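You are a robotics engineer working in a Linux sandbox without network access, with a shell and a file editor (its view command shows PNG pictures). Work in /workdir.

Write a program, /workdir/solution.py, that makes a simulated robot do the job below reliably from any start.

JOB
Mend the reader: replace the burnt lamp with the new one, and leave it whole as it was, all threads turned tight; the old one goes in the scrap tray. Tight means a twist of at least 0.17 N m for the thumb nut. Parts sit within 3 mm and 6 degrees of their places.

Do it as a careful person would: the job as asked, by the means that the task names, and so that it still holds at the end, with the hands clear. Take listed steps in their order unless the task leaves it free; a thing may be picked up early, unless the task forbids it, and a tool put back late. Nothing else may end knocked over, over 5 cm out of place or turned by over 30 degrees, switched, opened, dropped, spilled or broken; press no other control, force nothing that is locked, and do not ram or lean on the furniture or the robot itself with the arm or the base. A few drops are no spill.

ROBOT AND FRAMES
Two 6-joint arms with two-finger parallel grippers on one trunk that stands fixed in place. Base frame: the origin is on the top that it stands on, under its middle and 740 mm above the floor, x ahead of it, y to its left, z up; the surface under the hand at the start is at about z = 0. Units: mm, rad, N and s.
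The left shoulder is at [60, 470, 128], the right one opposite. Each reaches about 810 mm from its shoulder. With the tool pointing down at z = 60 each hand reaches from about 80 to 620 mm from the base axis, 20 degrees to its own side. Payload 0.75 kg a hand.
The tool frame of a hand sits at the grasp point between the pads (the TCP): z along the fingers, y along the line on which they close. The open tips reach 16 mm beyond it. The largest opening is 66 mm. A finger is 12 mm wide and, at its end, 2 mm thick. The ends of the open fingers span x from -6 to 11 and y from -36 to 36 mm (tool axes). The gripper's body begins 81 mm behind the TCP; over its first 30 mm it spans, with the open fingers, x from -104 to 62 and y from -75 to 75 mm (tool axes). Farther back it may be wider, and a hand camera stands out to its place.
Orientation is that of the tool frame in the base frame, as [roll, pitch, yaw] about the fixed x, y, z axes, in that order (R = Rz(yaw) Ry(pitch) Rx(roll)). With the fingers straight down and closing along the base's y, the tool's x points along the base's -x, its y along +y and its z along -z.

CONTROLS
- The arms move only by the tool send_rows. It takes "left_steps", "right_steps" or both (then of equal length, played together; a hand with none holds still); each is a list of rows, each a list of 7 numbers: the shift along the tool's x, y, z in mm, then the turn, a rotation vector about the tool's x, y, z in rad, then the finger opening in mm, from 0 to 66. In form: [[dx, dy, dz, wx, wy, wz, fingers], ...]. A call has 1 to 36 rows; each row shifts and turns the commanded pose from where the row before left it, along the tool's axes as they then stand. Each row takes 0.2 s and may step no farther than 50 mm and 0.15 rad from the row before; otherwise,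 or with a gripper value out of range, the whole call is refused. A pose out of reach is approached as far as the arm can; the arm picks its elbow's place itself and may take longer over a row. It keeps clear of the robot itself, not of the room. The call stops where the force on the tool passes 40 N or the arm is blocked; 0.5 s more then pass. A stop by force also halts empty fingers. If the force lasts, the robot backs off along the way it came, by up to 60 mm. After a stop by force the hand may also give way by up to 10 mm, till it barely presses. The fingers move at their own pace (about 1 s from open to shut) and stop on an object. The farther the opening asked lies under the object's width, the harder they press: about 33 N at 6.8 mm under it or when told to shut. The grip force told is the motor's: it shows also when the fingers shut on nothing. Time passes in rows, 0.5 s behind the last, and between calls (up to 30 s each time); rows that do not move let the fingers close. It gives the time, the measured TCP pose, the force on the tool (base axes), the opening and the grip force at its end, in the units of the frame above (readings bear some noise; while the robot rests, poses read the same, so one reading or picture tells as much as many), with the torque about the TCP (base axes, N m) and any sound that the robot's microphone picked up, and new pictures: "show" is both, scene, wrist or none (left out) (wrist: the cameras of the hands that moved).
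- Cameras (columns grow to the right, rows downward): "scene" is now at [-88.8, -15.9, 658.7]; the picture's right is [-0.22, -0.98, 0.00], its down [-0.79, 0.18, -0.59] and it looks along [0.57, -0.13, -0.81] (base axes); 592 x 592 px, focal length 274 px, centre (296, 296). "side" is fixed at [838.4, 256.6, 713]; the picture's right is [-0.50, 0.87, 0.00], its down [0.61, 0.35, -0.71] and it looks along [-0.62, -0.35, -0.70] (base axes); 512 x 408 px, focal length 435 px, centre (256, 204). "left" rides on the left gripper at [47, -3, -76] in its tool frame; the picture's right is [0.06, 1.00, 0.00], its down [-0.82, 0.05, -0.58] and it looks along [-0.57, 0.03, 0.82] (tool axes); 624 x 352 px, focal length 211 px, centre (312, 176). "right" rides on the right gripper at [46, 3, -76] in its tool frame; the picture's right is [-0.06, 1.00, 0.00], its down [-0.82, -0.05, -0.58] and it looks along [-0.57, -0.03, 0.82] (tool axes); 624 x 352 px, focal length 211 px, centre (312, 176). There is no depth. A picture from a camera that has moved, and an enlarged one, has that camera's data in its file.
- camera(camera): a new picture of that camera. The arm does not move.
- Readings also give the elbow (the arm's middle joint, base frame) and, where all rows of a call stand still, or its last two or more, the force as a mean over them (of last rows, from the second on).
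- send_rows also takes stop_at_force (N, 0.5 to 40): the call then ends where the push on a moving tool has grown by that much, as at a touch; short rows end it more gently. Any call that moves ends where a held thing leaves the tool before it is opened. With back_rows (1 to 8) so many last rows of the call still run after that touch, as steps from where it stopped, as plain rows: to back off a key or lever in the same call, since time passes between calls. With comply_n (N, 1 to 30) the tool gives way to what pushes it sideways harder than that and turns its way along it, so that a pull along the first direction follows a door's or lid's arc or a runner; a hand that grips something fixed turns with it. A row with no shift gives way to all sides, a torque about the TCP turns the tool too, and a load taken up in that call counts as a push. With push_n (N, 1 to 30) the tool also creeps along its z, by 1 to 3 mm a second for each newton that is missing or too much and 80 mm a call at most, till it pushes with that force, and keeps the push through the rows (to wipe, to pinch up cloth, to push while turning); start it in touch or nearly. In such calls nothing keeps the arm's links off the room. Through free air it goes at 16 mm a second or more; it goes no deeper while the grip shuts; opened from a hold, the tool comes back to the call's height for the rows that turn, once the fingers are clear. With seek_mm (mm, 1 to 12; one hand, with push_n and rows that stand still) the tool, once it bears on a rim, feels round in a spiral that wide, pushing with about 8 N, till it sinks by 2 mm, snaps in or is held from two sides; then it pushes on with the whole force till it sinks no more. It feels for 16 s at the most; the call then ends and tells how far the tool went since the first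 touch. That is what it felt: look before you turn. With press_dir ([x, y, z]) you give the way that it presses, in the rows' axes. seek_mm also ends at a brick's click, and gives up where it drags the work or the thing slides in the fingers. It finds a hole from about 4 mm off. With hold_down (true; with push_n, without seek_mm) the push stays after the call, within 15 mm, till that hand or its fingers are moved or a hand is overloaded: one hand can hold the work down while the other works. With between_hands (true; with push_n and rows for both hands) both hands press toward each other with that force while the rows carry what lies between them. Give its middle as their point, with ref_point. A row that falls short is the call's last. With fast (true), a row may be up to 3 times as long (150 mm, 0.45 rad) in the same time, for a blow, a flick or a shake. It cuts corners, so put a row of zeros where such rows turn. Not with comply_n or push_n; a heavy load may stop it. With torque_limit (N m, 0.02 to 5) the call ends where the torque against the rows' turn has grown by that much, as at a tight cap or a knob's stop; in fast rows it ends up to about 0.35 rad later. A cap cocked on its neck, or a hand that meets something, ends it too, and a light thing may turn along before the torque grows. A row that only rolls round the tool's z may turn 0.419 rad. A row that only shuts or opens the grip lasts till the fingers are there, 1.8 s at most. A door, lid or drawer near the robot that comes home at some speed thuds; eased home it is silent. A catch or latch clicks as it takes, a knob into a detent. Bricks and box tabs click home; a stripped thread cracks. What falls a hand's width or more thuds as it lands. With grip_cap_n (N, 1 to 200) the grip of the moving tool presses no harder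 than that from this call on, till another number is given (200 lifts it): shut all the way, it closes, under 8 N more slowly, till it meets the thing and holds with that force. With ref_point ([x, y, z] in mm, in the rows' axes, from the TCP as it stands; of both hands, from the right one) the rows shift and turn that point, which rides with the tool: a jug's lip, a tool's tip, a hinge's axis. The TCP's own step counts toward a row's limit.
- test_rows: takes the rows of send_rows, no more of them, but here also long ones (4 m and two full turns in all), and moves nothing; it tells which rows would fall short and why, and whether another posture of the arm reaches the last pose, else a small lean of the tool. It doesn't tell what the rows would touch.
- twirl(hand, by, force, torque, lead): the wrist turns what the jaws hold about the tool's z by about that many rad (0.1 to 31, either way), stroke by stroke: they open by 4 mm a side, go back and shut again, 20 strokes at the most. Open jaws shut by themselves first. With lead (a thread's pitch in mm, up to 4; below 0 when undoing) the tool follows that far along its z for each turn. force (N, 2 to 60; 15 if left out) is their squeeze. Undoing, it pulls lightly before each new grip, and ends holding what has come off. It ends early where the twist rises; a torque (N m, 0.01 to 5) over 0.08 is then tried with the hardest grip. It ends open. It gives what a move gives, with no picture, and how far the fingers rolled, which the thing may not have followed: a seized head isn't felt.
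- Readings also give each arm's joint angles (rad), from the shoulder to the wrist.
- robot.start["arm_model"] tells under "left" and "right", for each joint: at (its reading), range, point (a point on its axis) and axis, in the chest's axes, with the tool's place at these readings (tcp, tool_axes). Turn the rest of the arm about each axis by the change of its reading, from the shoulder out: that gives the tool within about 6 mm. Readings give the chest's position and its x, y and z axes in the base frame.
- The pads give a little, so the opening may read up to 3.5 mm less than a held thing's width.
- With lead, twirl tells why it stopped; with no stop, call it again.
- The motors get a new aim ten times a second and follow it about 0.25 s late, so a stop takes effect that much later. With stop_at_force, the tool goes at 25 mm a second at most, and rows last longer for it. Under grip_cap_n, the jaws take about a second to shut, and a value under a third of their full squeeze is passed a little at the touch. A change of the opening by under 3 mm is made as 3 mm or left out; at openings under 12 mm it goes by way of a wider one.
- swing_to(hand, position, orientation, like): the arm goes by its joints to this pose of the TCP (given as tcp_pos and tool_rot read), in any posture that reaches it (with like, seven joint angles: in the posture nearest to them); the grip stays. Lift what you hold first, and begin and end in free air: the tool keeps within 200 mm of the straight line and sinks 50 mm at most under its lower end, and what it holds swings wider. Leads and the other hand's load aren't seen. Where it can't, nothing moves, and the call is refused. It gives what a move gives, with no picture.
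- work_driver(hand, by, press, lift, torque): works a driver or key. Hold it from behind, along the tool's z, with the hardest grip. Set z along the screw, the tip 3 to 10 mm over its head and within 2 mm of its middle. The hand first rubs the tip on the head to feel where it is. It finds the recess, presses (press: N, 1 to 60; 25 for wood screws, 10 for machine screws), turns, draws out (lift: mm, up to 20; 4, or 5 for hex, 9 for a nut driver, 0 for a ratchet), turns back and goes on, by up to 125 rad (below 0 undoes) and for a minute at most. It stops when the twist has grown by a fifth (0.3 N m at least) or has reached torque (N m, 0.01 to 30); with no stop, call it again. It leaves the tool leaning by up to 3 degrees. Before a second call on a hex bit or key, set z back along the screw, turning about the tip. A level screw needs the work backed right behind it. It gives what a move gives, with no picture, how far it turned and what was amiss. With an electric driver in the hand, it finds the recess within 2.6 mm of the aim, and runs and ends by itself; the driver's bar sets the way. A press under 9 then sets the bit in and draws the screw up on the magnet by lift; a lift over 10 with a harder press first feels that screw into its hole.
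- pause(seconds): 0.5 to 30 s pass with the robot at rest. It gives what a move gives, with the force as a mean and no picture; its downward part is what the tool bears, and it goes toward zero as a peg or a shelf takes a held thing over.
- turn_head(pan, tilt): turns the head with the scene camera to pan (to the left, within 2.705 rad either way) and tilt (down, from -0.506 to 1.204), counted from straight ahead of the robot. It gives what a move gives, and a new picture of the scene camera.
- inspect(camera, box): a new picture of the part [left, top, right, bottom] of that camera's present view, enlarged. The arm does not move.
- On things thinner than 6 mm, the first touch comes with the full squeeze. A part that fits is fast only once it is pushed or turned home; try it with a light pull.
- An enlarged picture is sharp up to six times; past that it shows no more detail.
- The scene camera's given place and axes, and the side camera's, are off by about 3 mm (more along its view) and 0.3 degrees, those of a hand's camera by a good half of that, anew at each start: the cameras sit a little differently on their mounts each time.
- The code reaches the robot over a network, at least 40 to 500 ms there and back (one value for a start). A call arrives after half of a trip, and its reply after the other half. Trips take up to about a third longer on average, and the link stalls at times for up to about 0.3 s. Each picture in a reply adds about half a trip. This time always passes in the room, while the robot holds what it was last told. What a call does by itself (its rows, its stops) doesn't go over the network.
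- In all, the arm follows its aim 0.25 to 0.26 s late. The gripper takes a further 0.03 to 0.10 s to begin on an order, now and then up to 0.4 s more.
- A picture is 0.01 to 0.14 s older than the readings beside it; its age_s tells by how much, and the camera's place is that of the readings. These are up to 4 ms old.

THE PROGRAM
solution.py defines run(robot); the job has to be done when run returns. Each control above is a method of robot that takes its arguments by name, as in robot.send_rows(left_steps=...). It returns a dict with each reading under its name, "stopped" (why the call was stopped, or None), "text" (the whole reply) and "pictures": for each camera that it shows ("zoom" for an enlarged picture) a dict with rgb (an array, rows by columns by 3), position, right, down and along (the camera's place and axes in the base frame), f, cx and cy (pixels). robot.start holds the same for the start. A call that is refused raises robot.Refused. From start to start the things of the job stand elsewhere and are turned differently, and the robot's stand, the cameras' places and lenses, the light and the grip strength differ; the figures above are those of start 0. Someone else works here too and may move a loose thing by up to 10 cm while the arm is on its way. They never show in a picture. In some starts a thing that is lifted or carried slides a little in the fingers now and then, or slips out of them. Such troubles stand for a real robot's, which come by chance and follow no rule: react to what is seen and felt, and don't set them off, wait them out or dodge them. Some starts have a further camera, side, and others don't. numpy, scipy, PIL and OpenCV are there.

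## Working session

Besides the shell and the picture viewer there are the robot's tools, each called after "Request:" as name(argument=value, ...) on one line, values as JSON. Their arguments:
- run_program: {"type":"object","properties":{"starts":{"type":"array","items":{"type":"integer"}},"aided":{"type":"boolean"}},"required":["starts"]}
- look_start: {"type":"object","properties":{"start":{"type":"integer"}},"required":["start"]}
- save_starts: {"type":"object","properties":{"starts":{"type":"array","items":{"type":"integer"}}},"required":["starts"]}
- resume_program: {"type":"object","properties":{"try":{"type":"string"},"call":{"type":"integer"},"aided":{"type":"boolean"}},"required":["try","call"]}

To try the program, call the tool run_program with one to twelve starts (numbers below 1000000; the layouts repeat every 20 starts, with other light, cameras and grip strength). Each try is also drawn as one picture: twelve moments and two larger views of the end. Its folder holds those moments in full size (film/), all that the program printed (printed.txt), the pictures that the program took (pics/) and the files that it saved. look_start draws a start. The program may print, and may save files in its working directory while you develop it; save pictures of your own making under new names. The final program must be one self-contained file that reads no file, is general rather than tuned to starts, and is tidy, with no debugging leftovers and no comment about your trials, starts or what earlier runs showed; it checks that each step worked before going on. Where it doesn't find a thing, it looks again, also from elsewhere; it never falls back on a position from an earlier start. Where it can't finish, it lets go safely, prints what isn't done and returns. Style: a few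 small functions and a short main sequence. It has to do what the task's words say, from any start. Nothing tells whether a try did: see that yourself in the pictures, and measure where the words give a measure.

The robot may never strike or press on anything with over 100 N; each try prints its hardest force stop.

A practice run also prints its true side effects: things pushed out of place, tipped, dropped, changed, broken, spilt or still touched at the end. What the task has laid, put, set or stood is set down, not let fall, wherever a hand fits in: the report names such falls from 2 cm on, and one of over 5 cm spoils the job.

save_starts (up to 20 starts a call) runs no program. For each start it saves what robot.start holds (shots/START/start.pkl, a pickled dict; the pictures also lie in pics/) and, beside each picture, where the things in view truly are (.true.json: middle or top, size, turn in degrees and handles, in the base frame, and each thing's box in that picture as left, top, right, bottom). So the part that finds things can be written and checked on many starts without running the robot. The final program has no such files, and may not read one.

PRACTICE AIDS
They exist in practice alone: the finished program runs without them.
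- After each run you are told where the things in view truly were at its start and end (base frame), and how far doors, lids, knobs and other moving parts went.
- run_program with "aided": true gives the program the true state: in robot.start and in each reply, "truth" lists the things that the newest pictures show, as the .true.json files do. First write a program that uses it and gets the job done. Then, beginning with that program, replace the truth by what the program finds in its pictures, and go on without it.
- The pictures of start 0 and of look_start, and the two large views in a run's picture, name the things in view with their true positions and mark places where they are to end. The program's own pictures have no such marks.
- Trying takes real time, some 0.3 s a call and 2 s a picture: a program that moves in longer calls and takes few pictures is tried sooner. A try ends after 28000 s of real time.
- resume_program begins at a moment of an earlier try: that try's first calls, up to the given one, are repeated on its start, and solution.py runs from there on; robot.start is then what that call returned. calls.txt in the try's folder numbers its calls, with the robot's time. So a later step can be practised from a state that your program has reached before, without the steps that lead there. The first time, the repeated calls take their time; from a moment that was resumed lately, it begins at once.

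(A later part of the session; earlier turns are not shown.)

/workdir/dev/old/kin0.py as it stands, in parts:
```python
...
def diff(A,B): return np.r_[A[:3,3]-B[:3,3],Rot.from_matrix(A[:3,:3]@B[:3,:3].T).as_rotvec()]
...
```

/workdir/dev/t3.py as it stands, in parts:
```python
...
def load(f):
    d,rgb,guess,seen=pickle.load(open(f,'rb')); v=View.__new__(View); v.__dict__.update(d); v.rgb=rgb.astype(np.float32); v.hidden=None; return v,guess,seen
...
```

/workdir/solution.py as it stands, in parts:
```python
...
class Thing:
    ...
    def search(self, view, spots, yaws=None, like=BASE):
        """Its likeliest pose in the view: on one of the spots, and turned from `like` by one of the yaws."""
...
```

Request:
run_program(starts=[93,94,95,96,97,98,99,100,101,102,103,107], aided=false)

```text
start 93: the program ran to its end; ended at 2354 s after 1100 calls; force stops 0; side effects: none; picture: runs/052_start93/film.png
truly, at the start (base frame, mm): new lamp middle [183.0, -25.0, 6.0], turned 129.0 degrees; reader cover middle [280.0, 100.0, 81.0], turned -90.0 degrees; thumb nut middle [233.0, 147.0, 95.0], turned -90.0 degrees; thumb nut middle [327.0, 147.0, 95.0], turned -90.0 degrees; thumb nut middle [233.0, 53.0, 95.0], turned -90.0 degrees; thumb nut middle [327.0, 53.0, 95.0], turned -90.0 degrees; scrap top [370.0, -160.0, 4.0], turned -90.0 degrees; leaflet middle [456.0, 175.0, 133.0], turned -90.0 degrees; scrap tray middle [370.0, -160.0, 15.0], turned -90.0 degrees
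truly, at the end (base frame, mm): new lamp middle [280.0, 100.0, 64.0], turned 120.0 degrees; reader cover middle [280.0, 100.0, 81.0], turned -90.0 degrees; thumb nut middle [233.0, 147.0, 95.0], turned 180.0 degrees; thumb nut middle [327.0, 147.0, 95.0], turned -144.0 degrees; thumb nut middle [233.0, 53.0, 95.0], turned -158.0 degrees; thumb nut middle [327.0, 53.0, 95.0], turned -171.0 degrees; burnt lamp middle [375.0, -156.0, 10.0], turned -150.0 degrees; scrap top [370.0, -160.0, 4.0], turned -90.0 degrees; leaflet middle [456.0, 175.0, 133.0], turned -90.0 degrees; scrap tray middle [370.0, -160.0, 15.0], turned -90.0 degrees
The reader is mended.

start 94: the program ran to its end; ended at 2245 s after 1132 calls; force stops 0; side effects: none; picture: runs/052_start94/film.png
truly, at the start (base frame, mm): new lamp middle [211.0, -111.0, 6.0], turned -21.0 degrees; reader cover middle [280.0, 100.0, 81.0], turned -90.0 degrees; thumb nut middle [233.0, 147.0, 95.0], turned -90.0 degrees; thumb nut middle [327.0, 147.0, 95.0], turned -90.0 degrees; thumb nut middle [233.0, 53.0, 95.0], turned -90.0 degrees; thumb nut middle [327.0, 53.0, 95.0], turned -90.0 degrees; scrap top [351.0, -108.0, 4.0], turned -21.0 degrees; scrap tray middle [351.0, -108.0, 15.0], turned -21.0 degrees; leaflet middle [564.0, 101.0, 133.0], turned -91.0 degrees
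truly, at the end (base frame, mm): new lamp middle [281.0, 99.0, 64.0], turned -90.0 degrees; reader cover middle [281.0, 99.0, 81.0], turned -90.0 degrees; thumb nut middle [233.0, 147.0, 95.0], turned -162.0 degrees; thumb nut middle [327.0, 147.0, 95.0], turned -141.0 degrees; thumb nut middle [233.0, 53.0, 95.0], turned -164.0 degrees; thumb nut middle [327.0, 53.0, 95.0], turned -170.0 degrees; burnt lamp middle [350.0, -107.0, 10.0], turned -120.0 degrees; scrap top [351.0, -108.0, 4.0], turned -21.0 degrees; scrap tray middle [351.0, -108.0, 15.0], turned -21.0 degrees; leaflet middle [564.0, 101.0, 133.0], turned -91.0 degrees
The reader is mended.

start 95: the program ran to its end; ended at 2522 s after 1104 calls; force stops 0; side effects: none; picture: runs/052_start95/film.png
truly, at the start (base frame, mm): new lamp middle [177.0, 96.0, 6.0], turned -94.0 degrees; reader cover middle [280.0, 100.0, 81.0], turned -90.0 degrees; thumb nut middle [233.0, 147.0, 95.0], turned -90.0 degrees; thumb nut middle [327.0, 147.0, 95.0], turned -90.0 degrees; thumb nut middle [233.0, 53.0, 95.0], turned -90.0 degrees; thumb nut middle [327.0, 53.0, 95.0], turned -90.0 degrees; scrap top [233.0, -148.0, 4.0], turned -103.0 degrees; scrap tray middle [233.0, -148.0, 15.0], turned -103.0 degrees; leaflet middle [528.0, 60.0, 133.0], turned -84.0 degrees
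truly, at the end (base frame, mm): new lamp middle [279.0, 100.0, 64.0], turned 0.0 degrees; reader cover middle [279.0, 101.0, 81.0], turned -90.0 degrees; thumb nut middle [233.0, 147.0, 95.0], turned -164.0 degrees; thumb nut middle [327.0, 147.0, 95.0], turned -161.0 degrees; thumb nut middle [233.0, 53.0, 95.0], turned -165.0 degrees; thumb nut middle [327.0, 53.0, 95.0], turned 121.0 degrees; burnt lamp middle [233.0, -148.0, 10.0], turned -39.0 degrees; scrap top [233.0, -148.0, 4.0], turned -103.0 degrees; scrap tray middle [233.0, -148.0, 15.0], turned -103.0 degrees; leaflet middle [528.0, 60.0, 133.0], turned -84.0 degrees
The reader is mended.

start 96: the program ran to its end; ended at 2278 s after 1107 calls; force stops 0; side effects: none; picture: runs/052_start96/film.png
truly, at the start (base frame, mm): new lamp middle [112.0, 48.0, 6.0], turned 112.0 degrees; reader cover middle [280.0, 50.0, 81.0], turned -90.0 degrees; thumb nut middle [233.0, 97.0, 95.0], turned -90.0 degrees; thumb nut middle [327.0, 97.0, 95.0], turned -90.0 degrees; thumb nut middle [233.0, 3.0, 95.0], turned -90.0 degrees; thumb nut middle [327.0, 3.0, 95.0], turned -90.0 degrees; scrap top [370.0, -210.0, 4.0], turned -90.0 degrees; leaflet middle [490.0, 110.0, 133.0], turned -91.0 degrees; scrap tray middle [370.0, -210.0, 15.0], turned -90.0 degrees
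truly, at the end (base frame, mm): new lamp middle [280.0, 49.0, 64.0], turned 150.0 degrees; reader cover middle [280.0, 50.0, 81.0], turned -90.0 degrees; thumb nut middle [233.0, 97.0, 95.0], turned -175.0 degrees; thumb nut middle [327.0, 97.0, 95.0], turned -165.0 degrees; thumb nut middle [233.0, 3.0, 95.0], turned -171.0 degrees; thumb nut middle [327.0, 3.0, 95.0], turned -127.0 degrees; burnt lamp middle [370.0, -209.0, 10.0], turned -150.0 degrees; scrap top [370.0, -210.0, 4.0], turned -90.0 degrees; scrap tray middle [370.0, -210.0, 15.0], turned -90.0 degrees; leaflet middle [490.0, 110.0, 133.0], turned -91.0 degrees
The reader is mended.

start 97: the program ran to its end; ended at 2212 s after 1160 calls; force stops 0; side effects: none; picture: runs/052_start97/film.png
truly, at the start (base frame, mm): new lamp middle [280.0, 246.0, 6.0], turned -154.0 degrees; reader cover middle [330.0, 100.0, 81.0], turned -90.0 degrees; thumb nut middle [283.0, 147.0, 95.0], turned -90.0 degrees; thumb nut middle [377.0, 147.0, 95.0], turned -90.0 degrees; thumb nut middle [283.0, 53.0, 95.0], turned -90.0 degrees; thumb nut middle [377.0, 53.0, 95.0], turned -90.0 degrees; scrap top [360.0, -135.0, 4.0], turned -19.0 degrees; leaflet middle [529.0, 199.0, 133.0], turned -87.0 degrees; scrap tray middle [360.0, -135.0, 15.0], turned -19.0 degrees
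truly, at the end (base frame, mm): new lamp middle [330.0, 99.0, 64.0], turned 150.0 degrees; reader cover middle [330.0, 99.0, 81.0], turned -90.0 degrees; thumb nut middle [283.0, 147.0, 95.0], turned -148.0 degrees; thumb nut middle [377.0, 147.0, 95.0], turned -174.0 degrees; thumb nut middle [283.0, 53.0, 95.0], turned -159.0 degrees; thumb nut middle [377.0, 53.0, 95.0], turned -162.0 degrees; burnt lamp middle [359.0, -134.0, 10.0], turned -120.0 degrees; scrap top [360.0, -135.0, 4.0], turned -19.0 degrees; leaflet middle [529.0, 199.0, 133.0], turned -87.0 degrees; scrap tray middle [360.0, -135.0, 15.0], turned -19.0 degrees
Trouble: the thumb nut 1 is not where it was.
The reader is mended.

start 98: the program ran to its end; ended at 2360 s after 1153 calls; force stops 0; side effects: none; picture: runs/052_start98/film.png
truly, at the start (base frame, mm): new lamp middle [65.0, -222.0, 6.0], turned -19.0 degrees; reader cover middle [230.0, 50.0, 81.0], turned -90.0 degrees; thumb nut middle [183.0, 97.0, 95.0], turned -90.0 degrees; thumb nut middle [277.0, 97.0, 95.0], turned -90.0 degrees; thumb nut middle [183.0, 3.0, 95.0], turned -90.0 degrees; thumb nut middle [277.0, 3.0, 95.0], turned -90.0 degrees; scrap top [289.0, -100.0, 4.0], turned 90.0 degrees; leaflet middle [498.0, 64.0, 133.0], turned -93.0 degrees; scrap tray middle [289.0, -100.0, 15.0], turned 90.0 degrees
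truly, at the end (base frame, mm): new lamp middle [230.0, 51.0, 64.0], turned -30.0 degrees; reader cover middle [230.0, 49.0, 81.0], turned -90.0 degrees; thumb nut middle [183.0, 97.0, 95.0], turned -153.0 degrees; thumb nut middle [277.0, 97.0, 95.0], turned -162.0 degrees; thumb nut middle [183.0, 3.0, 95.0], turned -168.0 degrees; thumb nut middle [277.0, 3.0, 95.0], turned -168.0 degrees; burnt lamp middle [290.0, -100.0, 10.0], turned -150.0 degrees; scrap top [289.0, -100.0, 4.0], turned 90.0 degrees; scrap tray middle [289.0, -100.0, 15.0], turned 90.0 degrees; leaflet middle [498.0, 64.0, 133.0], turned -93.0 degrees
The reader is mended.

start 99: the program ran to its end; ended at 2269 s after 1124 calls; force stops 0; side effects: none; picture: runs/052_start99/film.png
truly, at the start (base frame, mm): new lamp middle [268.0, -10.0, 6.0], turned -78.0 degrees; reader cover middle [280.0, 100.0, 81.0], turned -90.0 degrees; thumb nut middle [233.0, 147.0, 95.0], turned -90.0 degrees; thumb nut middle [327.0, 147.0, 95.0], turned -90.0 degrees; thumb nut middle [233.0, 53.0, 95.0], turned -90.0 degrees; thumb nut middle [327.0, 53.0, 95.0], turned -90.0 degrees; scrap top [273.0, -162.0, 4.0], turned 123.0 degrees; scrap tray middle [273.0, -162.0, 15.0], turned 123.0 degrees; leaflet middle [533.0, 130.0, 133.0], turned -86.0 degrees
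truly, at the end (base frame, mm): new lamp middle [280.0, 100.0, 64.0], turned -90.0 degrees; reader cover middle [281.0, 99.0, 81.0], turned -90.0 degrees; thumb nut middle [233.0, 147.0, 95.0], turned 172.0 degrees; thumb nut middle [327.0, 147.0, 95.0], turned -162.0 degrees; thumb nut middle [233.0, 53.0, 95.0], turned -165.0 degrees; thumb nut middle [327.0, 53.0, 95.0], turned -140.0 degrees; burnt lamp middle [273.0, -162.0, 10.0], turned -114.0 degrees; scrap top [273.0, -162.0, 4.0], turned 123.0 degrees; scrap tray middle [273.0, -162.0, 15.0], turned 123.0 degrees; leaflet middle [533.0, 130.0, 133.0], turned -86.0 degrees
Trouble: the new lamp is not where it was.
The reader is mended.

start 100: the program ran to its end; ended at 2074 s after 1127 calls; force stops 0; side effects: none; picture: runs/052_start100/film.png
truly, at the start (base frame, mm): new lamp middle [137.0, -154.0, 6.0], turned 14.0 degrees; reader cover middle [330.0, 100.0, 81.0], turned -90.0 degrees; thumb nut middle [283.0, 147.0, 95.0], turned -90.0 degrees; thumb nut middle [377.0, 147.0, 95.0], turned -90.0 degrees; thumb nut middle [283.0, 53.0, 95.0], turned -90.0 degrees; thumb nut middle [377.0, 53.0, 95.0], turned -90.0 degrees; scrap top [420.0, -160.0, 4.0], turned -90.0 degrees; scrap tray middle [420.0, -160.0, 15.0], turned -90.0 degrees; leaflet middle [599.0, 60.0, 133.0], turned -92.0 degrees
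truly, at the end (base frame, mm): new lamp middle [329.0, 100.0, 64.0], turned 0.0 degrees; reader cover middle [330.0, 99.0, 81.0], turned -90.0 degrees; thumb nut middle [283.0, 147.0, 95.0], turned -171.0 degrees; thumb nut middle [377.0, 147.0, 95.0], turned -160.0 degrees; thumb nut middle [283.0, 53.0, 95.0], turned -164.0 degrees; thumb nut middle [377.0, 53.0, 95.0], turned -160.0 degrees; burnt lamp middle [420.0, -162.0, 10.0], turned -150.0 degrees; scrap top [420.0, -160.0, 4.0], turned -90.0 degrees; scrap tray middle [420.0, -160.0, 15.0], turned -90.0 degrees
Trouble: the thumb nut 4 is not where it was.
The reader is mended.

start 101: the program ran to its end; ended at 2073 s after 1154 calls; force stops 0; side effects: none; picture: runs/052_start101/film.png
truly, at the start (base frame, mm): new lamp middle [115.0, -112.0, 6.0], turned -85.0 degrees; reader cover middle [280.0, 100.0, 81.0], turned -90.0 degrees; thumb nut middle [233.0, 147.0, 95.0], turned -90.0 degrees; thumb nut middle [327.0, 147.0, 95.0], turned -90.0 degrees; thumb nut middle [233.0, 53.0, 95.0], turned -90.0 degrees; thumb nut middle [327.0, 53.0, 95.0], turned -90.0 degrees; scrap top [370.0, -160.0, 4.0], turned -90.0 degrees; scrap tray middle [370.0, -160.0, 15.0], turned -90.0 degrees; leaflet middle [532.0, 145.0, 133.0], turned -92.0 degrees
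truly, at the end (base frame, mm): new lamp middle [281.0, 99.0, 64.0], turned -90.0 degrees; reader cover middle [281.0, 99.0, 81.0], turned -90.0 degrees; thumb nut middle [233.0, 147.0, 95.0], turned -170.0 degrees; thumb nut middle [327.0, 147.0, 95.0], turned -146.0 degrees; thumb nut middle [233.0, 53.0, 95.0], turned 156.0 degrees; thumb nut middle [327.0, 53.0, 95.0], turned -154.0 degrees; burnt lamp middle [371.0, -159.0, 10.0], turned -120.0 degrees; scrap top [370.0, -160.0, 4.0], turned -90.0 degrees; scrap tray middle [370.0, -160.0, 15.0], turned -90.0 degrees; leaflet middle [532.0, 145.0, 133.0], turned -92.0 degrees
The reader is mended.

start 102: the program ran to its end; ended at 2259 s after 1141 calls; force stops 0; side effects: none; picture: runs/052_start102/film.png
truly, at the start (base frame, mm): new lamp middle [373.0, 7.0, 6.0], turned 53.0 degrees; reader cover middle [280.0, 0.0, 81.0], turned -90.0 degrees; thumb nut middle [233.0, 47.0, 95.0], turned -90.0 degrees; thumb nut middle [327.0, 47.0, 95.0], turned -90.0 degrees; thumb nut middle [233.0, -47.0, 95.0], turned -90.0 degrees; thumb nut middle [327.0, -47.0, 95.0], turned -90.0 degrees; scrap top [378.0, -149.0, 4.0], turned 98.0 degrees; scrap tray middle [378.0, -149.0, 15.0], turned 98.0 degrees; leaflet middle [559.0, 0.0, 133.0], turned -90.0 degrees
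truly, at the end (base frame, mm): new lamp middle [280.0, 0.0, 64.0], turned -90.0 degrees; reader cover middle [280.0, 1.0, 81.0], turned -90.0 degrees; thumb nut middle [233.0, 47.0, 95.0], turned -167.0 degrees; thumb nut middle [327.0, 47.0, 95.0], turned -173.0 degrees; thumb nut middle [233.0, -47.0, 95.0], turned -150.0 degrees; thumb nut middle [327.0, -47.0, 95.0], turned -150.0 degrees; burnt lamp middle [378.0, -146.0, 10.0], turned -150.0 degrees; scrap top [378.0, -148.0, 4.0], turned 98.0 degrees; scrap tray middle [378.0, -148.0, 15.0], turned 98.0 degrees
Trouble: the new lamp is not where it was.
The reader is mended.

start 103: the program ran to its end; ended at 2215 s after 1105 calls; force stops 0; side effects: none; picture: runs/052_start103/film.png
truly, at the start (base frame, mm): new lamp middle [130.0, 16.0, 6.0], turned -138.0 degrees; reader cover middle [280.0, 100.0, 81.0], turned -90.0 degrees; thumb nut middle [233.0, 147.0, 95.0], turned -90.0 degrees; thumb nut middle [327.0, 147.0, 95.0], turned -90.0 degrees; thumb nut middle [233.0, 53.0, 95.0], turned -90.0 degrees; thumb nut middle [327.0, 53.0, 95.0], turned -90.0 degrees; scrap top [280.0, -198.0, 4.0], turned 157.0 degrees; leaflet middle [483.0, 101.0, 133.0], turned -89.0 degrees; scrap tray middle [280.0, -198.0, 15.0], turned 157.0 degrees
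truly, at the end (base frame, mm): new lamp middle [280.0, 99.0, 64.0], turned -90.0 degrees; reader cover middle [280.0, 100.0, 81.0], turned -90.0 degrees; thumb nut middle [233.0, 147.0, 95.0], turned -166.0 degrees; thumb nut middle [327.0, 147.0, 95.0], turned -143.0 degrees; thumb nut middle [233.0, 53.0, 95.0], turned -152.0 degrees; thumb nut middle [327.0, 53.0, 95.0], turned -159.0 degrees; burnt lamp middle [280.0, -197.0, 10.0], turned -105.0 degrees; scrap top [280.0, -198.0, 4.0], turned 157.0 degrees; scrap tray middle [280.0, -198.0, 15.0], turned 157.0 degrees; leaflet middle [483.0, 101.0, 133.0], turned -89.0 degrees
The reader is mended.

start 107: the program ran to its end; ended at 2214 s after 1144 calls; force stops 0; side effects: none; picture: runs/052_start107/film.png
truly, at the start (base frame, mm): new lamp middle [128.0, 37.0, 6.0], turned 54.0 degrees; reader cover middle [280.0, 50.0, 81.0], turned -90.0 degrees; thumb nut middle [233.0, 97.0, 95.0], turned -90.0 degrees; thumb nut middle [327.0, 97.0, 95.0], turned -90.0 degrees; thumb nut middle [233.0, 3.0, 95.0], turned -90.0 degrees; thumb nut middle [327.0, 3.0, 95.0], turned -90.0 degrees; scrap top [194.0, -151.0, 4.0], turned 71.0 degrees; scrap tray middle [194.0, -151.0, 15.0], turned 71.0 degrees; leaflet middle [539.0, 2.0, 133.0], turned -88.0 degrees
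truly, at the end (base frame, mm): new lamp middle [280.0, 49.0, 64.0], turned 90.0 degrees; reader cover middle [281.0, 49.0, 81.0], turned -90.0 degrees; thumb nut middle [233.0, 97.0, 95.0], turned -147.0 degrees; thumb nut middle [327.0, 97.0, 95.0], turned -151.0 degrees; thumb nut middle [233.0, 3.0, 95.0], turned -179.0 degrees; thumb nut middle [327.0, 3.0, 95.0], turned 166.0 degrees; burnt lamp middle [195.0, -149.0, 10.0], turned 180.0 degrees; scrap top [194.0, -151.0, 4.0], turned 71.0 degrees; scrap tray middle [194.0, -151.0, 15.0], turned 71.0 degrees
The reader is mended.
```

```bash
cd /workdir && python3 - <<'E'
import glob,re,json,cv2,numpy as np
ims=[]
for run in sorted(glob.glob('runs/052_*'),key=lambda r:int(r.split('start')[1])):
    fs=sorted(glob.glob(run+'/pics/*_zoom.png'),key=lambda f:int(re.search(r'(\d+)_zoom',f)[1]))
    im=cv2.resize(cv2.imread(fs[-1]),(330,330)); cv2.putText(im,run.split('_')[1],(5,20),0,.7,(0,255,255),2); ims.append(im)
cv2.imwrite('/tmp/end.png',np.vstack([np.hstack(ims[i:i+4]) for i in (0,4,8)]))
rows=[]
for n in (97,99,100,102):
    run=f'runs/052_start{n}'
    fs=sorted(glob.glob(run+'/pics/*_scene.png'),key=lambda f:int(re.search(r'(\d+)_scene',f)[1]))
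    print(n,[f.split('/')[-1] for f in fs])
    k=[f for f in fs if int(re.search(r'(\d+)_scene',f)[1])<120][-1]; late=[f for f in fs if int(re.search(r'(\d+)_scene',f)[1])>=120][0]
    num=int(re.search(r'(\d+)_scene',late)[1])
    zs=[f for f in sorted(glob.glob(run+'/pics/*_zoom.png'),key=lambda f:int(re.search(r'(\d+)_zoom',f)[1])) if int(re.search(r'(\d+)_zoom',f)[1])<num][-1]
    a,b=(cv2.resize(cv2.imread(f)[170:420,130:460],(440,333)) for f in (k,late)); z=cv2.resize(cv2.imread(zs),(590,333))
    cv2.putText(a,str(n),(5,20),0,.7,(0,255,255),2); rows.append(np.hstack([a,z,b]))
cv2.imwrite('/tmp/tr.png',np.vstack(rows))
E
md5sum solution.py runs/052_start93/solution.py
```

```text
97 ['000_scene.png', '006_scene.png', '007_scene.png', '076_scene.png', '079_scene.png', '708_scene.png', '1226_scene.png']
99 ['000_scene.png', '006_scene.png', '007_scene.png', '076_scene.png', '079_scene.png', '586_scene.png', '1190_scene.png']
100 ['000_scene.png', '006_scene.png', '007_scene.png', '074_scene.png', '077_scene.png', '1027_scene.png', '1192_scene.png']
102 ['000_scene.png', '007_scene.png', '008_scene.png', '076_scene.png', '079_scene.png', '571_scene.png', '1207_scene.png']
28c5cf3da89334c14779ceafeb450c3d  solution.py
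28c5cf3da89334c14779ceafeb450c3d  runs/052_start93/solution.py
```

View /tmp/end.png

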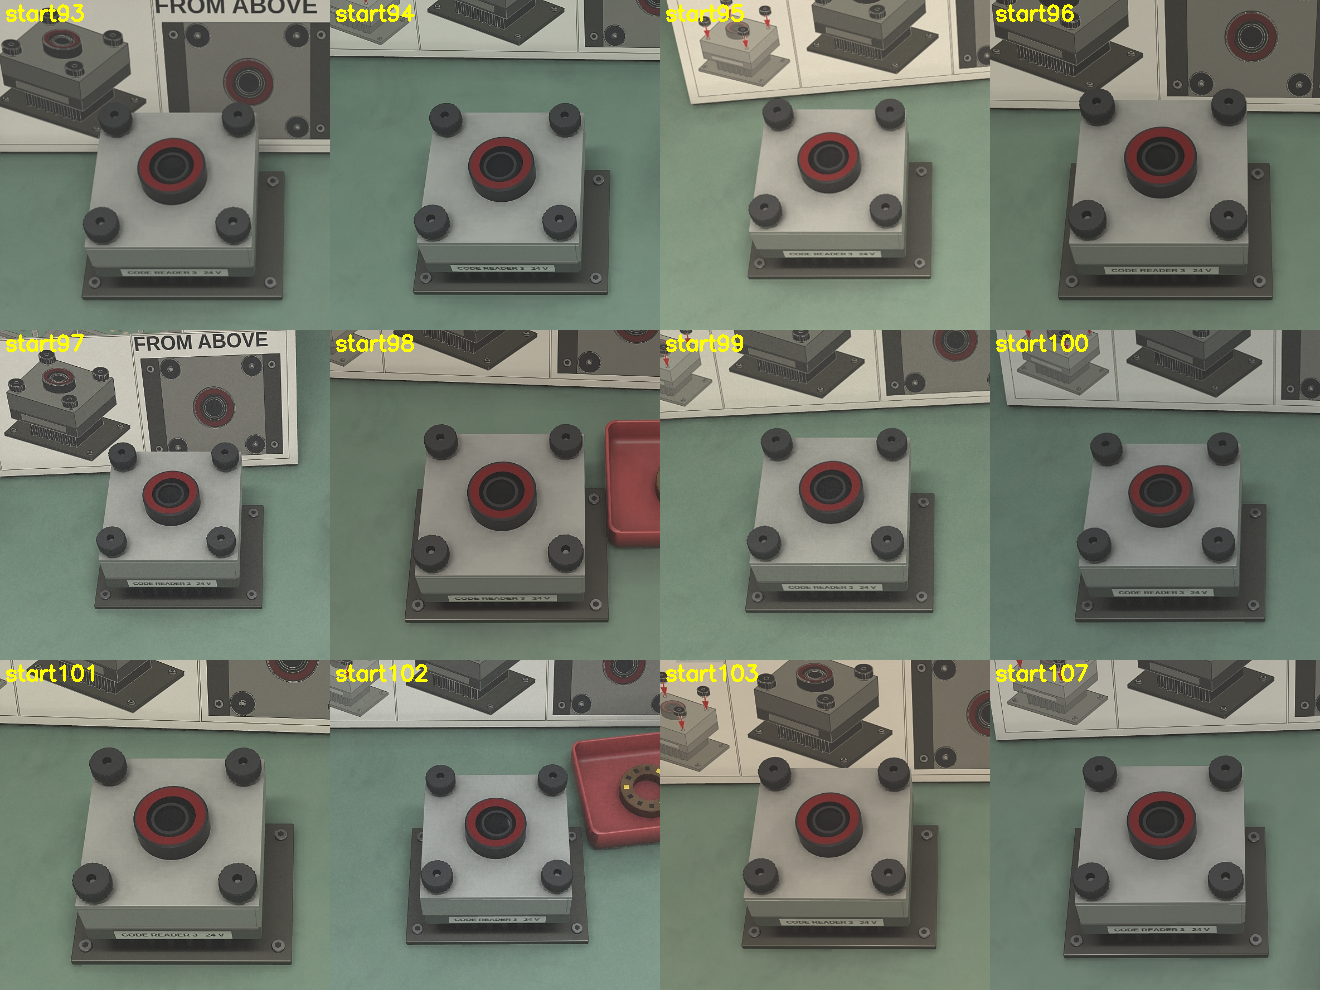

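View /tmp/tr.png

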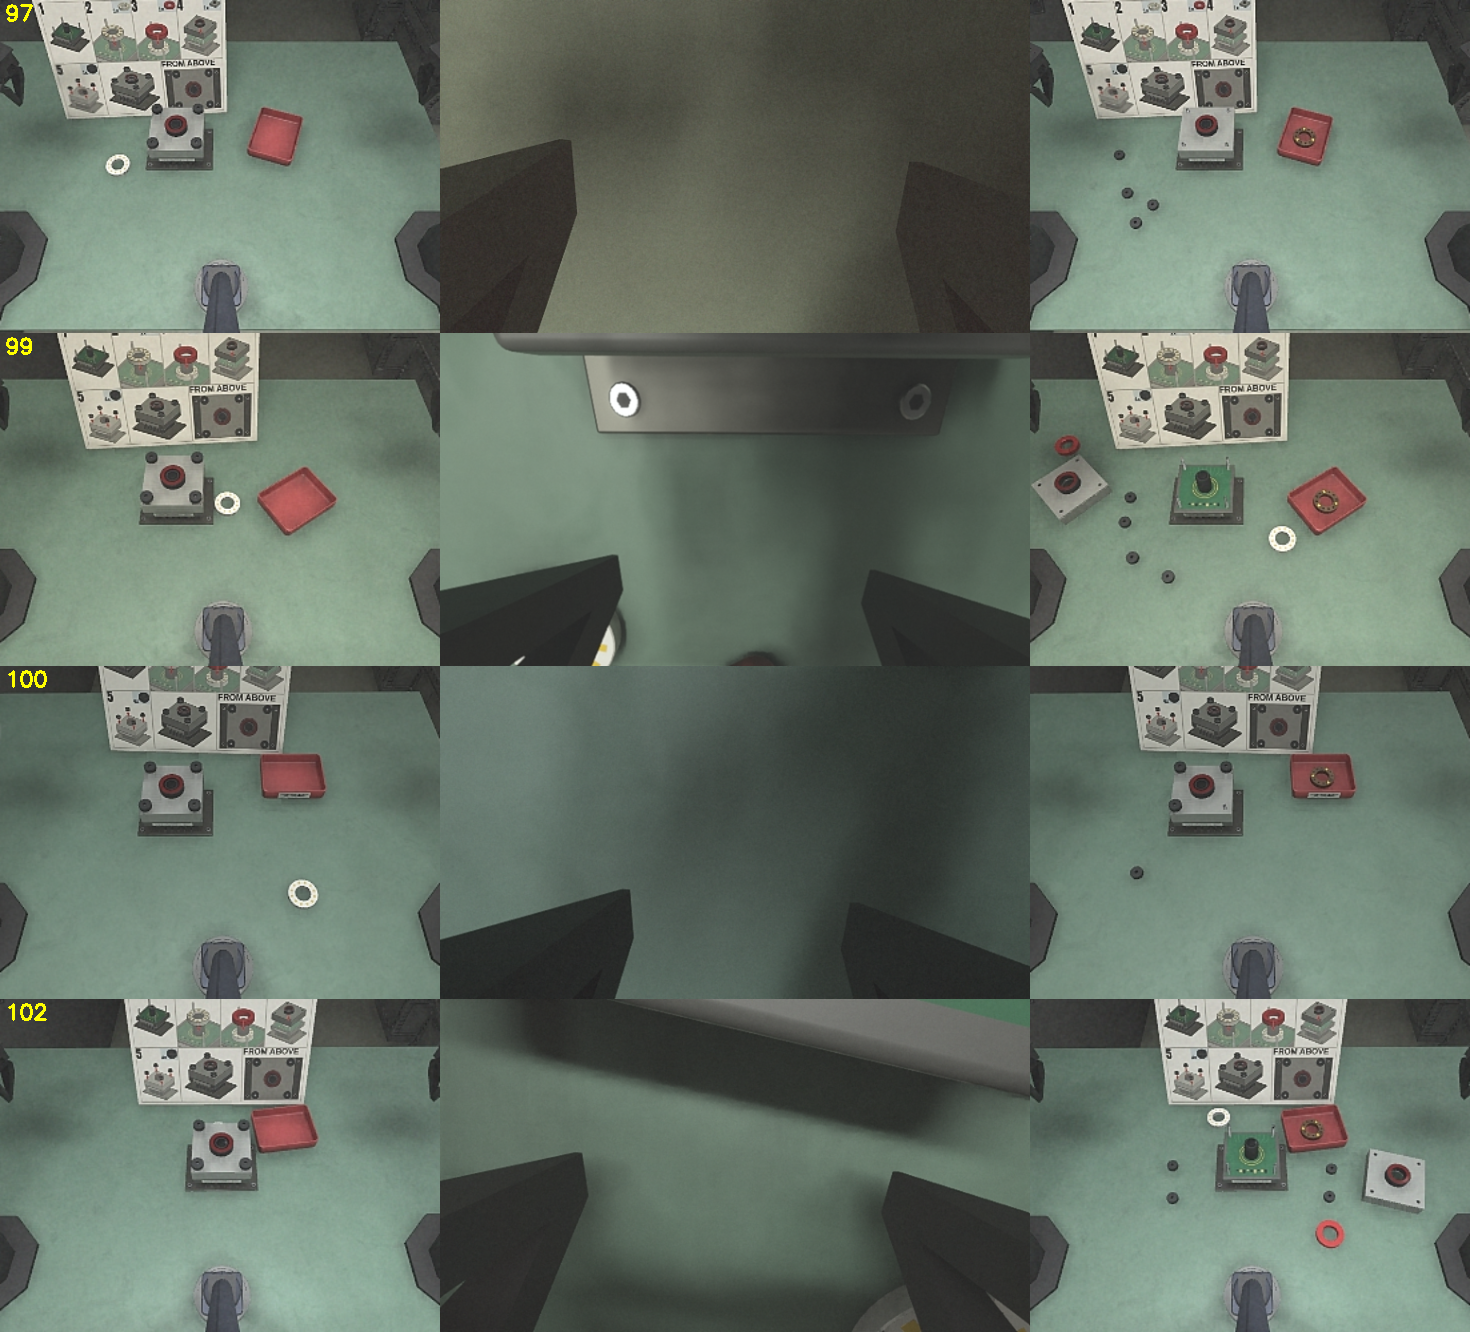

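```bash
cd /workdir && cat > dev/diffm.py <<'E'
import glob,re,json,cv2,sys,numpy as np
ims=[]
for run in sorted(glob.glob(sys.argv[1]+'_*'),key=lambda r:int(r.split('start')[1])):
    fs=sorted(glob.glob(run+'/pics/*_zoom.png'),key=lambda f:int(re.search(r'(\d+)_zoom',f)[1]))
    pick=None
    for f in fs:
        j=json.load(open(f[:-4]+'.json')); im=cv2.imread(f).astype(int); b,g,r=im.transpose(2,0,1)
        if 150<j['position'][2]<260 and ((r>1.5*g)&(r>50)).mean()>.05 and ((g>1.6*r)&(g>1.25*b)).mean()>.05: pick=f
    im=cv2.resize(cv2.imread(pick),(330,186)); cv2.putText(im,run.split('_')[1]+' '+pick.split('/')[-1][:4],(5,20),0,.6,(0,255,255),2); ims.append(im)
cv2.imwrite('/tmp/diff.png',np.vstack([np.hstack(ims[i:i+4]) for i in (0,4,8)]))
E
python3 dev/diffm.py runs/052
```

```text
[ WARN:0@0.431] global loadsave.cpp:275 findDecoder imread_(''): can't open/read file: check file path/integrity
Traceback (most recent call last):
  File "/workdir/dev/diffm.py", line 9, in <module>
    im=cv2.resize(cv2.imread(pick),(330,186)); cv2.putText(im,run.split('_')[1]+' '+pick.split('/')[-1][:4],(5,20),0,.6,(0,255,255),2); ims.append(im)
cv2.error: OpenCV(4.12.0) /io/opencv/modules/imgproc/src/resize.cpp:4208: error: (-215:Assertion failed) !ssize.empty() in function 'resize'
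```

View /tmp/diff.png

```text
The path /tmp/diff.png does not exist. Please provide a valid path.
```

Request:
run_program(starts=[104,105,106,108,109,110,111,112,113,114,115,116], aided=false)

```text
start 104: the program ran to its end; ended at 2345 s after 1187 calls; force stops 0; side effects: none; picture: runs/053_start104/film.png
truly, at the start (base frame, mm): new lamp middle [231.0, -73.0, 6.0], turned 88.0 degrees; reader cover middle [330.0, 50.0, 81.0], turned -90.0 degrees; thumb nut middle [283.0, 97.0, 95.0], turned -90.0 degrees; thumb nut middle [377.0, 97.0, 95.0], turned -90.0 degrees; thumb nut middle [283.0, 3.0, 95.0], turned -90.0 degrees; thumb nut middle [377.0, 3.0, 95.0], turned -90.0 degrees; scrap top [413.0, -128.0, 4.0], turned 172.0 degrees; scrap tray middle [413.0, -128.0, 15.0], turned 172.0 degrees; leaflet middle [608.0, 32.0, 133.0], turned -88.0 degrees
truly, at the end (base frame, mm): new lamp middle [330.0, 50.0, 64.0], turned 60.0 degrees; reader cover middle [330.0, 50.0, 81.0], turned -90.0 degrees; thumb nut middle [283.0, 97.0, 95.0], turned -161.0 degrees; thumb nut middle [377.0, 97.0, 95.0], turned -144.0 degrees; thumb nut middle [283.0, 3.0, 95.0], turned -158.0 degrees; thumb nut middle [377.0, 3.0, 95.0], turned -157.0 degrees; burnt lamp middle [413.0, -128.0, 10.0], turned -105.0 degrees; scrap top [413.0, -128.0, 4.0], turned 172.0 degrees; scrap tray middle [413.0, -128.0, 15.0], turned 172.0 degrees
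The reader is mended.

start 105: the program ran to its end; ended at 2057 s after 1113 calls; force stops 0; side effects: none; picture: runs/053_start105/film.png
truly, at the start (base frame, mm): new lamp middle [152.0, -84.0, 6.0], turned 115.0 degrees; reader cover middle [280.0, 50.0, 81.0], turned -90.0 degrees; thumb nut middle [233.0, 97.0, 95.0], turned -90.0 degrees; thumb nut middle [327.0, 97.0, 95.0], turned -90.0 degrees; thumb nut middle [233.0, 3.0, 95.0], turned -90.0 degrees; thumb nut middle [327.0, 3.0, 95.0], turned -90.0 degrees; scrap top [352.0, -135.0, 4.0], turned 33.0 degrees; scrap tray middle [352.0, -135.0, 15.0], turned 33.0 degrees; leaflet middle [559.0, 50.0, 133.0], turned -90.0 degrees
truly, at the end (base frame, mm): new lamp middle [280.0, 49.0, 64.0], turned 120.0 degrees; reader cover middle [281.0, 50.0, 81.0], turned -90.0 degrees; thumb nut middle [233.0, 97.0, 95.0], turned -171.0 degrees; thumb nut middle [327.0, 97.0, 95.0], turned -149.0 degrees; thumb nut middle [233.0, 3.0, 95.0], turned -170.0 degrees; thumb nut middle [327.0, 3.0, 95.0], turned -162.0 degrees; burnt lamp middle [352.0, -135.0, 10.0], turned -44.0 degrees; scrap top [352.0, -135.0, 4.0], turned 33.0 degrees; scrap tray middle [352.0, -135.0, 15.0], turned 33.0 degrees
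The reader is mended.

start 106: the program ran to its end; ended at 2235 s after 1161 calls; force stops 0; side effects: none; picture: runs/053_start106/film.png
truly, at the start (base frame, mm): new lamp middle [164.0, -62.0, 6.0], turned 50.0 degrees; reader cover middle [330.0, 50.0, 81.0], turned -90.0 degrees; thumb nut middle [283.0, 97.0, 95.0], turned -90.0 degrees; thumb nut middle [377.0, 97.0, 95.0], turned -90.0 degrees; thumb nut middle [283.0, 3.0, 95.0], turned -90.0 degrees; thumb nut middle [377.0, 3.0, 95.0], turned -90.0 degrees; scrap top [416.0, -154.0, 4.0], turned 124.0 degrees; scrap tray middle [416.0, -154.0, 15.0], turned 124.0 degrees; leaflet middle [609.0, 50.0, 133.0], turned -90.0 degrees
truly, at the end (base frame, mm): new lamp middle [330.0, 49.0, 64.0], turned 30.0 degrees; reader cover middle [331.0, 49.0, 81.0], turned -90.0 degrees; thumb nut middle [283.0, 97.0, 95.0], turned -161.0 degrees; thumb nut middle [377.0, 97.0, 95.0], turned -158.0 degrees; thumb nut middle [283.0, 3.0, 95.0], turned -170.0 degrees; thumb nut middle [377.0, 3.0, 95.0], turned -154.0 degrees; burnt lamp middle [416.0, -155.0, 10.0], turned -105.0 degrees; scrap top [416.0, -154.0, 4.0], turned 124.0 degrees; scrap tray middle [416.0, -154.0, 15.0], turned 124.0 degrees
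The reader is mended.

start 108: the program ran to its end; ended at 2160 s after 1099 calls; force stops 0; side effects: none; picture: runs/053_start108/film.png
truly, at the start (base frame, mm): new lamp middle [97.0, 23.0, 6.0], turned 145.0 degrees; reader cover middle [280.0, 100.0, 81.0], turned -90.0 degrees; thumb nut middle [233.0, 147.0, 95.0], turned -90.0 degrees; thumb nut middle [327.0, 147.0, 95.0], turned -90.0 degrees; thumb nut middle [233.0, 53.0, 95.0], turned -90.0 degrees; thumb nut middle [327.0, 53.0, 95.0], turned -90.0 degrees; scrap top [370.0, -160.0, 4.0], turned -90.0 degrees; scrap tray middle [370.0, -160.0, 15.0], turned -90.0 degrees; leaflet middle [556.0, 167.0, 133.0], turned -88.0 degrees
truly, at the end (base frame, mm): new lamp middle [280.0, 99.0, 64.0], turned -180.0 degrees; reader cover middle [281.0, 99.0, 81.0], turned -90.0 degrees; thumb nut middle [233.0, 147.0, 95.0], turned -153.0 degrees; thumb nut middle [327.0, 147.0, 95.0], turned -159.0 degrees; thumb nut middle [233.0, 53.0, 95.0], turned -150.0 degrees; thumb nut middle [327.0, 53.0, 95.0], turned -155.0 degrees; burnt lamp middle [377.0, -158.0, 10.0], turned -120.0 degrees; scrap top [370.0, -160.0, 4.0], turned -90.0 degrees; scrap tray middle [370.0, -160.0, 15.0], turned -90.0 degrees; leaflet middle [556.0, 167.0, 133.0], turned -88.0 degrees
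The reader is mended.

start 109: the program ran to its end; ended at 2238 s after 1107 calls; force stops 0; side effects: none; picture: runs/053_start109/film.png
truly, at the start (base frame, mm): new lamp middle [159.0, 74.0, 6.0], turned 49.0 degrees; reader cover middle [280.0, 100.0, 81.0], turned -90.0 degrees; thumb nut middle [233.0, 147.0, 95.0], turned -90.0 degrees; thumb nut middle [327.0, 147.0, 95.0], turned -90.0 degrees; thumb nut middle [233.0, 53.0, 95.0], turned -90.0 degrees; thumb nut middle [327.0, 53.0, 95.0], turned -90.0 degrees; scrap top [362.0, -115.0, 4.0], turned -27.0 degrees; scrap tray middle [362.0, -115.0, 15.0], turned -27.0 degrees; leaflet middle [565.0, 93.0, 133.0], turned -91.0 degrees
truly, at the end (base frame, mm): new lamp middle [279.0, 100.0, 64.0], turned 120.0 degrees; reader cover middle [281.0, 99.0, 81.0], turned -90.0 degrees; thumb nut middle [233.0, 147.0, 95.0], turned -148.0 degrees; thumb nut middle [327.0, 147.0, 95.0], turned -147.0 degrees; thumb nut middle [233.0, 53.0, 95.0], turned -164.0 degrees; thumb nut middle [327.0, 53.0, 95.0], turned -172.0 degrees; burnt lamp middle [363.0, -114.0, 10.0], turned -89.0 degrees; scrap top [362.0, -115.0, 4.0], turned -27.0 degrees; scrap tray middle [362.0, -115.0, 15.0], turned -27.0 degrees; leaflet middle [565.0, 93.0, 133.0], turned -91.0 degrees
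The reader is mended.

start 110: the program ran to its end; ended at 2117 s after 1156 calls; force stops 0; side effects: none; picture: runs/053_start110/film.png
truly, at the start (base frame, mm): new lamp middle [247.0, -95.0, 6.0], turned -48.0 degrees; reader cover middle [280.0, 100.0, 81.0], turned -90.0 degrees; thumb nut middle [233.0, 147.0, 95.0], turned -90.0 degrees; thumb nut middle [327.0, 147.0, 95.0], turned -90.0 degrees; thumb nut middle [233.0, 53.0, 95.0], turned -90.0 degrees; thumb nut middle [327.0, 53.0, 95.0], turned -90.0 degrees; scrap top [370.0, -160.0, 4.0], turned -90.0 degrees; scrap tray middle [370.0, -160.0, 15.0], turned -90.0 degrees; leaflet middle [515.0, 141.0, 133.0], turned -86.0 degrees
truly, at the end (base frame, mm): new lamp middle [280.0, 99.0, 64.0], turned -30.0 degrees; reader cover middle [280.0, 99.0, 81.0], turned -90.0 degrees; thumb nut middle [233.0, 147.0, 95.0], turned -168.0 degrees; thumb nut middle [327.0, 147.0, 95.0], turned -160.0 degrees; thumb nut middle [233.0, 53.0, 95.0], turned -137.0 degrees; thumb nut middle [327.0, 53.0, 95.0], turned -154.0 degrees; burnt lamp middle [370.0, -159.0, 10.0], turned -150.0 degrees; scrap top [370.0, -160.0, 4.0], turned -90.0 degrees; scrap tray middle [370.0, -160.0, 15.0], turned -90.0 degrees; leaflet middle [515.0, 141.0, 133.0], turned -86.0 degrees
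The reader is mended.

start 111: the program ran to its end; ended at 2196 s after 1197 calls; force stops 0; side effects: none; picture: runs/053_start111/film.png
truly, at the start (base frame, mm): new lamp middle [205.0, 0.0, 6.0], turned 173.0 degrees; reader cover middle [330.0, 50.0, 81.0], turned -90.0 degrees; thumb nut middle [283.0, 97.0, 95.0], turned -90.0 degrees; thumb nut middle [377.0, 97.0, 95.0], turned -90.0 degrees; thumb nut middle [283.0, 3.0, 95.0], turned -90.0 degrees; thumb nut middle [377.0, 3.0, 95.0], turned -90.0 degrees; scrap top [285.0, -161.0, 4.0], turned -19.0 degrees; scrap tray middle [285.0, -161.0, 15.0], turned -19.0 degrees; leaflet middle [583.0, 177.0, 133.0], turned -90.0 degrees
truly, at the end (base frame, mm): new lamp middle [330.0, 49.0, 64.0], turned 30.0 degrees; reader cover middle [330.0, 49.0, 81.0], turned -90.0 degrees; thumb nut middle [283.0, 97.0, 95.0], turned -158.0 degrees; thumb nut middle [377.0, 97.0, 95.0], turned -143.0 degrees; thumb nut middle [283.0, 3.0, 95.0], turned -155.0 degrees; thumb nut middle [377.0, 3.0, 95.0], turned -169.0 degrees; burnt lamp middle [283.0, -160.0, 10.0], turned -104.0 degrees; scrap top [285.0, -161.0, 4.0], turned -19.0 degrees; scrap tray middle [285.0, -161.0, 15.0], turned -19.0 degrees; leaflet middle [583.0, 177.0, 133.0], turned -90.0 degrees
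The reader is mended.

start 112: the program ran to its end; ended at 2186 s after 1183 calls; force stops 0; side effects: none; picture: runs/053_start112/film.png
truly, at the start (base frame, mm): new lamp middle [324.0, 239.0, 6.0], turned 145.0 degrees; reader cover middle [330.0, 100.0, 81.0], turned -90.0 degrees; thumb nut middle [283.0, 147.0, 95.0], turned -90.0 degrees; thumb nut middle [377.0, 147.0, 95.0], turned -90.0 degrees; thumb nut middle [283.0, 53.0, 95.0], turned -90.0 degrees; thumb nut middle [377.0, 53.0, 95.0], turned -90.0 degrees; scrap top [420.0, -160.0, 4.0], turned -90.0 degrees; leaflet middle [571.0, 137.0, 133.0], turned -91.0 degrees; scrap tray middle [420.0, -160.0, 15.0], turned -90.0 degrees
truly, at the end (base frame, mm): new lamp middle [330.0, 99.0, 64.0], turned -30.0 degrees; reader cover middle [330.0, 100.0, 81.0], turned -90.0 degrees; thumb nut middle [283.0, 147.0, 95.0], turned -155.0 degrees; thumb nut middle [377.0, 147.0, 95.0], turned -154.0 degrees; thumb nut middle [283.0, 53.0, 95.0], turned 141.0 degrees; thumb nut middle [377.0, 53.0, 95.0], turned -151.0 degrees; burnt lamp middle [421.0, -158.0, 10.0], turned -150.0 degrees; scrap top [420.0, -160.0, 4.0], turned -90.0 degrees; scrap tray middle [420.0, -160.0, 15.0], turned -90.0 degrees; leaflet middle [571.0, 137.0, 133.0], turned -91.0 degrees
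The reader is mended.

start 113: the program ran to its end; ended at 2123 s after 1140 calls; force stops 0; side effects: none; picture: runs/053_start113/film.png
truly, at the start (base frame, mm): new lamp middle [183.0, -25.0, 6.0], turned 129.0 degrees; reader cover middle [280.0, 100.0, 81.0], turned -90.0 degrees; thumb nut middle [233.0, 147.0, 95.0], turned -90.0 degrees; thumb nut middle [327.0, 147.0, 95.0], turned -90.0 degrees; thumb nut middle [233.0, 53.0, 95.0], turned -90.0 degrees; thumb nut middle [327.0, 53.0, 95.0], turned -90.0 degrees; scrap top [370.0, -160.0, 4.0], turned -90.0 degrees; leaflet middle [457.0, 175.0, 133.0], turned -90.0 degrees; scrap tray middle [370.0, -160.0, 15.0], turned -90.0 degrees
truly, at the end (base frame, mm): new lamp middle [281.0, 100.0, 64.0], turned 120.0 degrees; reader cover middle [281.0, 100.0, 81.0], turned -90.0 degrees; thumb nut middle [233.0, 147.0, 95.0], turned -170.0 degrees; thumb nut middle [327.0, 147.0, 95.0], turned -100.0 degrees; thumb nut middle [233.0, 53.0, 95.0], turned -166.0 degrees; thumb nut middle [327.0, 53.0, 95.0], turned -139.0 degrees; burnt lamp middle [368.0, -159.0, 10.0], turned -150.0 degrees; scrap top [370.0, -160.0, 4.0], turned -90.0 degrees; leaflet middle [457.0, 175.0, 133.0], turned -90.0 degrees; scrap tray middle [370.0, -160.0, 15.0], turned -90.0 degrees
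Trouble: the thumb nut 4 slipped from the fingers.
Trouble: the cover slipped from the fingers.
The reader is mended.

start 114: the program ran to its end; ended at 2286 s after 1168 calls; force stops 0; side effects: none; picture: runs/053_start114/film.png
truly, at the start (base frame, mm): new lamp middle [211.0, -111.0, 6.0], turned -21.0 degrees; reader cover middle [280.0, 100.0, 81.0], turned -90.0 degrees; thumb nut middle [233.0, 147.0, 95.0], turned -90.0 degrees; thumb nut middle [327.0, 147.0, 95.0], turned -90.0 degrees; thumb nut middle [233.0, 53.0, 95.0], turned -90.0 degrees; thumb nut middle [327.0, 53.0, 95.0], turned -90.0 degrees; scrap top [351.0, -108.0, 4.0], turned -21.0 degrees; scrap tray middle [351.0, -108.0, 15.0], turned -21.0 degrees; leaflet middle [564.0, 101.0, 133.0], turned -91.0 degrees
truly, at the end (base frame, mm): new lamp middle [280.0, 100.0, 64.0], turned 30.0 degrees; reader cover middle [281.0, 101.0, 81.0], turned -90.0 degrees; thumb nut middle [233.0, 147.0, 95.0], turned 41.0 degrees; thumb nut middle [327.0, 147.0, 95.0], turned -162.0 degrees; thumb nut middle [233.0, 53.0, 95.0], turned -157.0 degrees; thumb nut middle [327.0, 53.0, 95.0], turned -154.0 degrees; burnt lamp middle [350.0, -105.0, 10.0], turned -119.0 degrees; scrap top [351.0, -108.0, 4.0], turned -21.0 degrees; scrap tray middle [351.0, -108.0, 15.0], turned -21.0 degrees; leaflet middle [564.0, 101.0, 133.0], turned -91.0 degrees
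The reader is mended.

start 115: the program ran to its end; ended at 2258 s after 1130 calls; force stops 0; side effects: none; picture: runs/053_start115/film.png
truly, at the start (base frame, mm): new lamp middle [177.0, 96.0, 6.0], turned -94.0 degrees; reader cover middle [280.0, 100.0, 81.0], turned -90.0 degrees; thumb nut middle [233.0, 147.0, 95.0], turned -90.0 degrees; thumb nut middle [327.0, 147.0, 95.0], turned -90.0 degrees; thumb nut middle [233.0, 53.0, 95.0], turned -90.0 degrees; thumb nut middle [327.0, 53.0, 95.0], turned -90.0 degrees; scrap top [233.0, -148.0, 4.0], turned -103.0 degrees; scrap tray middle [233.0, -148.0, 15.0], turned -103.0 degrees; leaflet middle [528.0, 60.0, 133.0], turned -84.0 degrees
truly, at the end (base frame, mm): new lamp middle [280.0, 100.0, 64.0], turned 0.0 degrees; reader cover middle [280.0, 99.0, 81.0], turned -90.0 degrees; thumb nut middle [233.0, 147.0, 95.0], turned -164.0 degrees; thumb nut middle [327.0, 147.0, 95.0], turned -147.0 degrees; thumb nut middle [233.0, 53.0, 95.0], turned -162.0 degrees; thumb nut middle [327.0, 53.0, 95.0], turned -156.0 degrees; burnt lamp middle [235.0, -149.0, 10.0], turned -165.0 degrees; scrap top [233.0, -148.0, 4.0], turned -103.0 degrees; scrap tray middle [233.0, -148.0, 15.0], turned -103.0 degrees; leaflet middle [528.0, 60.0, 133.0], turned -84.0 degrees
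The reader is mended.

start 116: the program ran to its end; ended at 2241 s after 1140 calls; force stops 0; side effects: none; picture: runs/053_start116/film.png
truly, at the start (base frame, mm): new lamp middle [112.0, 48.0, 6.0], turned 112.0 degrees; reader cover middle [280.0, 50.0, 81.0], turned -90.0 degrees; thumb nut middle [233.0, 97.0, 95.0], turned -90.0 degrees; thumb nut middle [327.0, 97.0, 95.0], turned -90.0 degrees; thumb nut middle [233.0, 3.0, 95.0], turned -90.0 degrees; thumb nut middle [327.0, 3.0, 95.0], turned -90.0 degrees; scrap top [370.0, -210.0, 4.0], turned -90.0 degrees; scrap tray middle [370.0, -210.0, 15.0], turned -90.0 degrees; leaflet middle [490.0, 110.0, 133.0], turned -91.0 degrees
truly, at the end (base frame, mm): new lamp middle [280.0, 49.0, 64.0], turned -150.0 degrees; reader cover middle [281.0, 49.0, 81.0], turned -90.0 degrees; thumb nut middle [233.0, 97.0, 95.0], turned -169.0 degrees; thumb nut middle [327.0, 97.0, 95.0], turned -163.0 degrees; thumb nut middle [233.0, 3.0, 95.0], turned -154.0 degrees; thumb nut middle [327.0, 3.0, 95.0], turned -157.0 degrees; burnt lamp middle [371.0, -210.0, 10.0], turned -135.0 degrees; scrap top [370.0, -210.0, 4.0], turned -90.0 degrees; scrap tray middle [370.0, -210.0, 15.0], turned -90.0 degrees; leaflet middle [490.0, 110.0, 133.0], turned -91.0 degrees
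The reader is mended.
```

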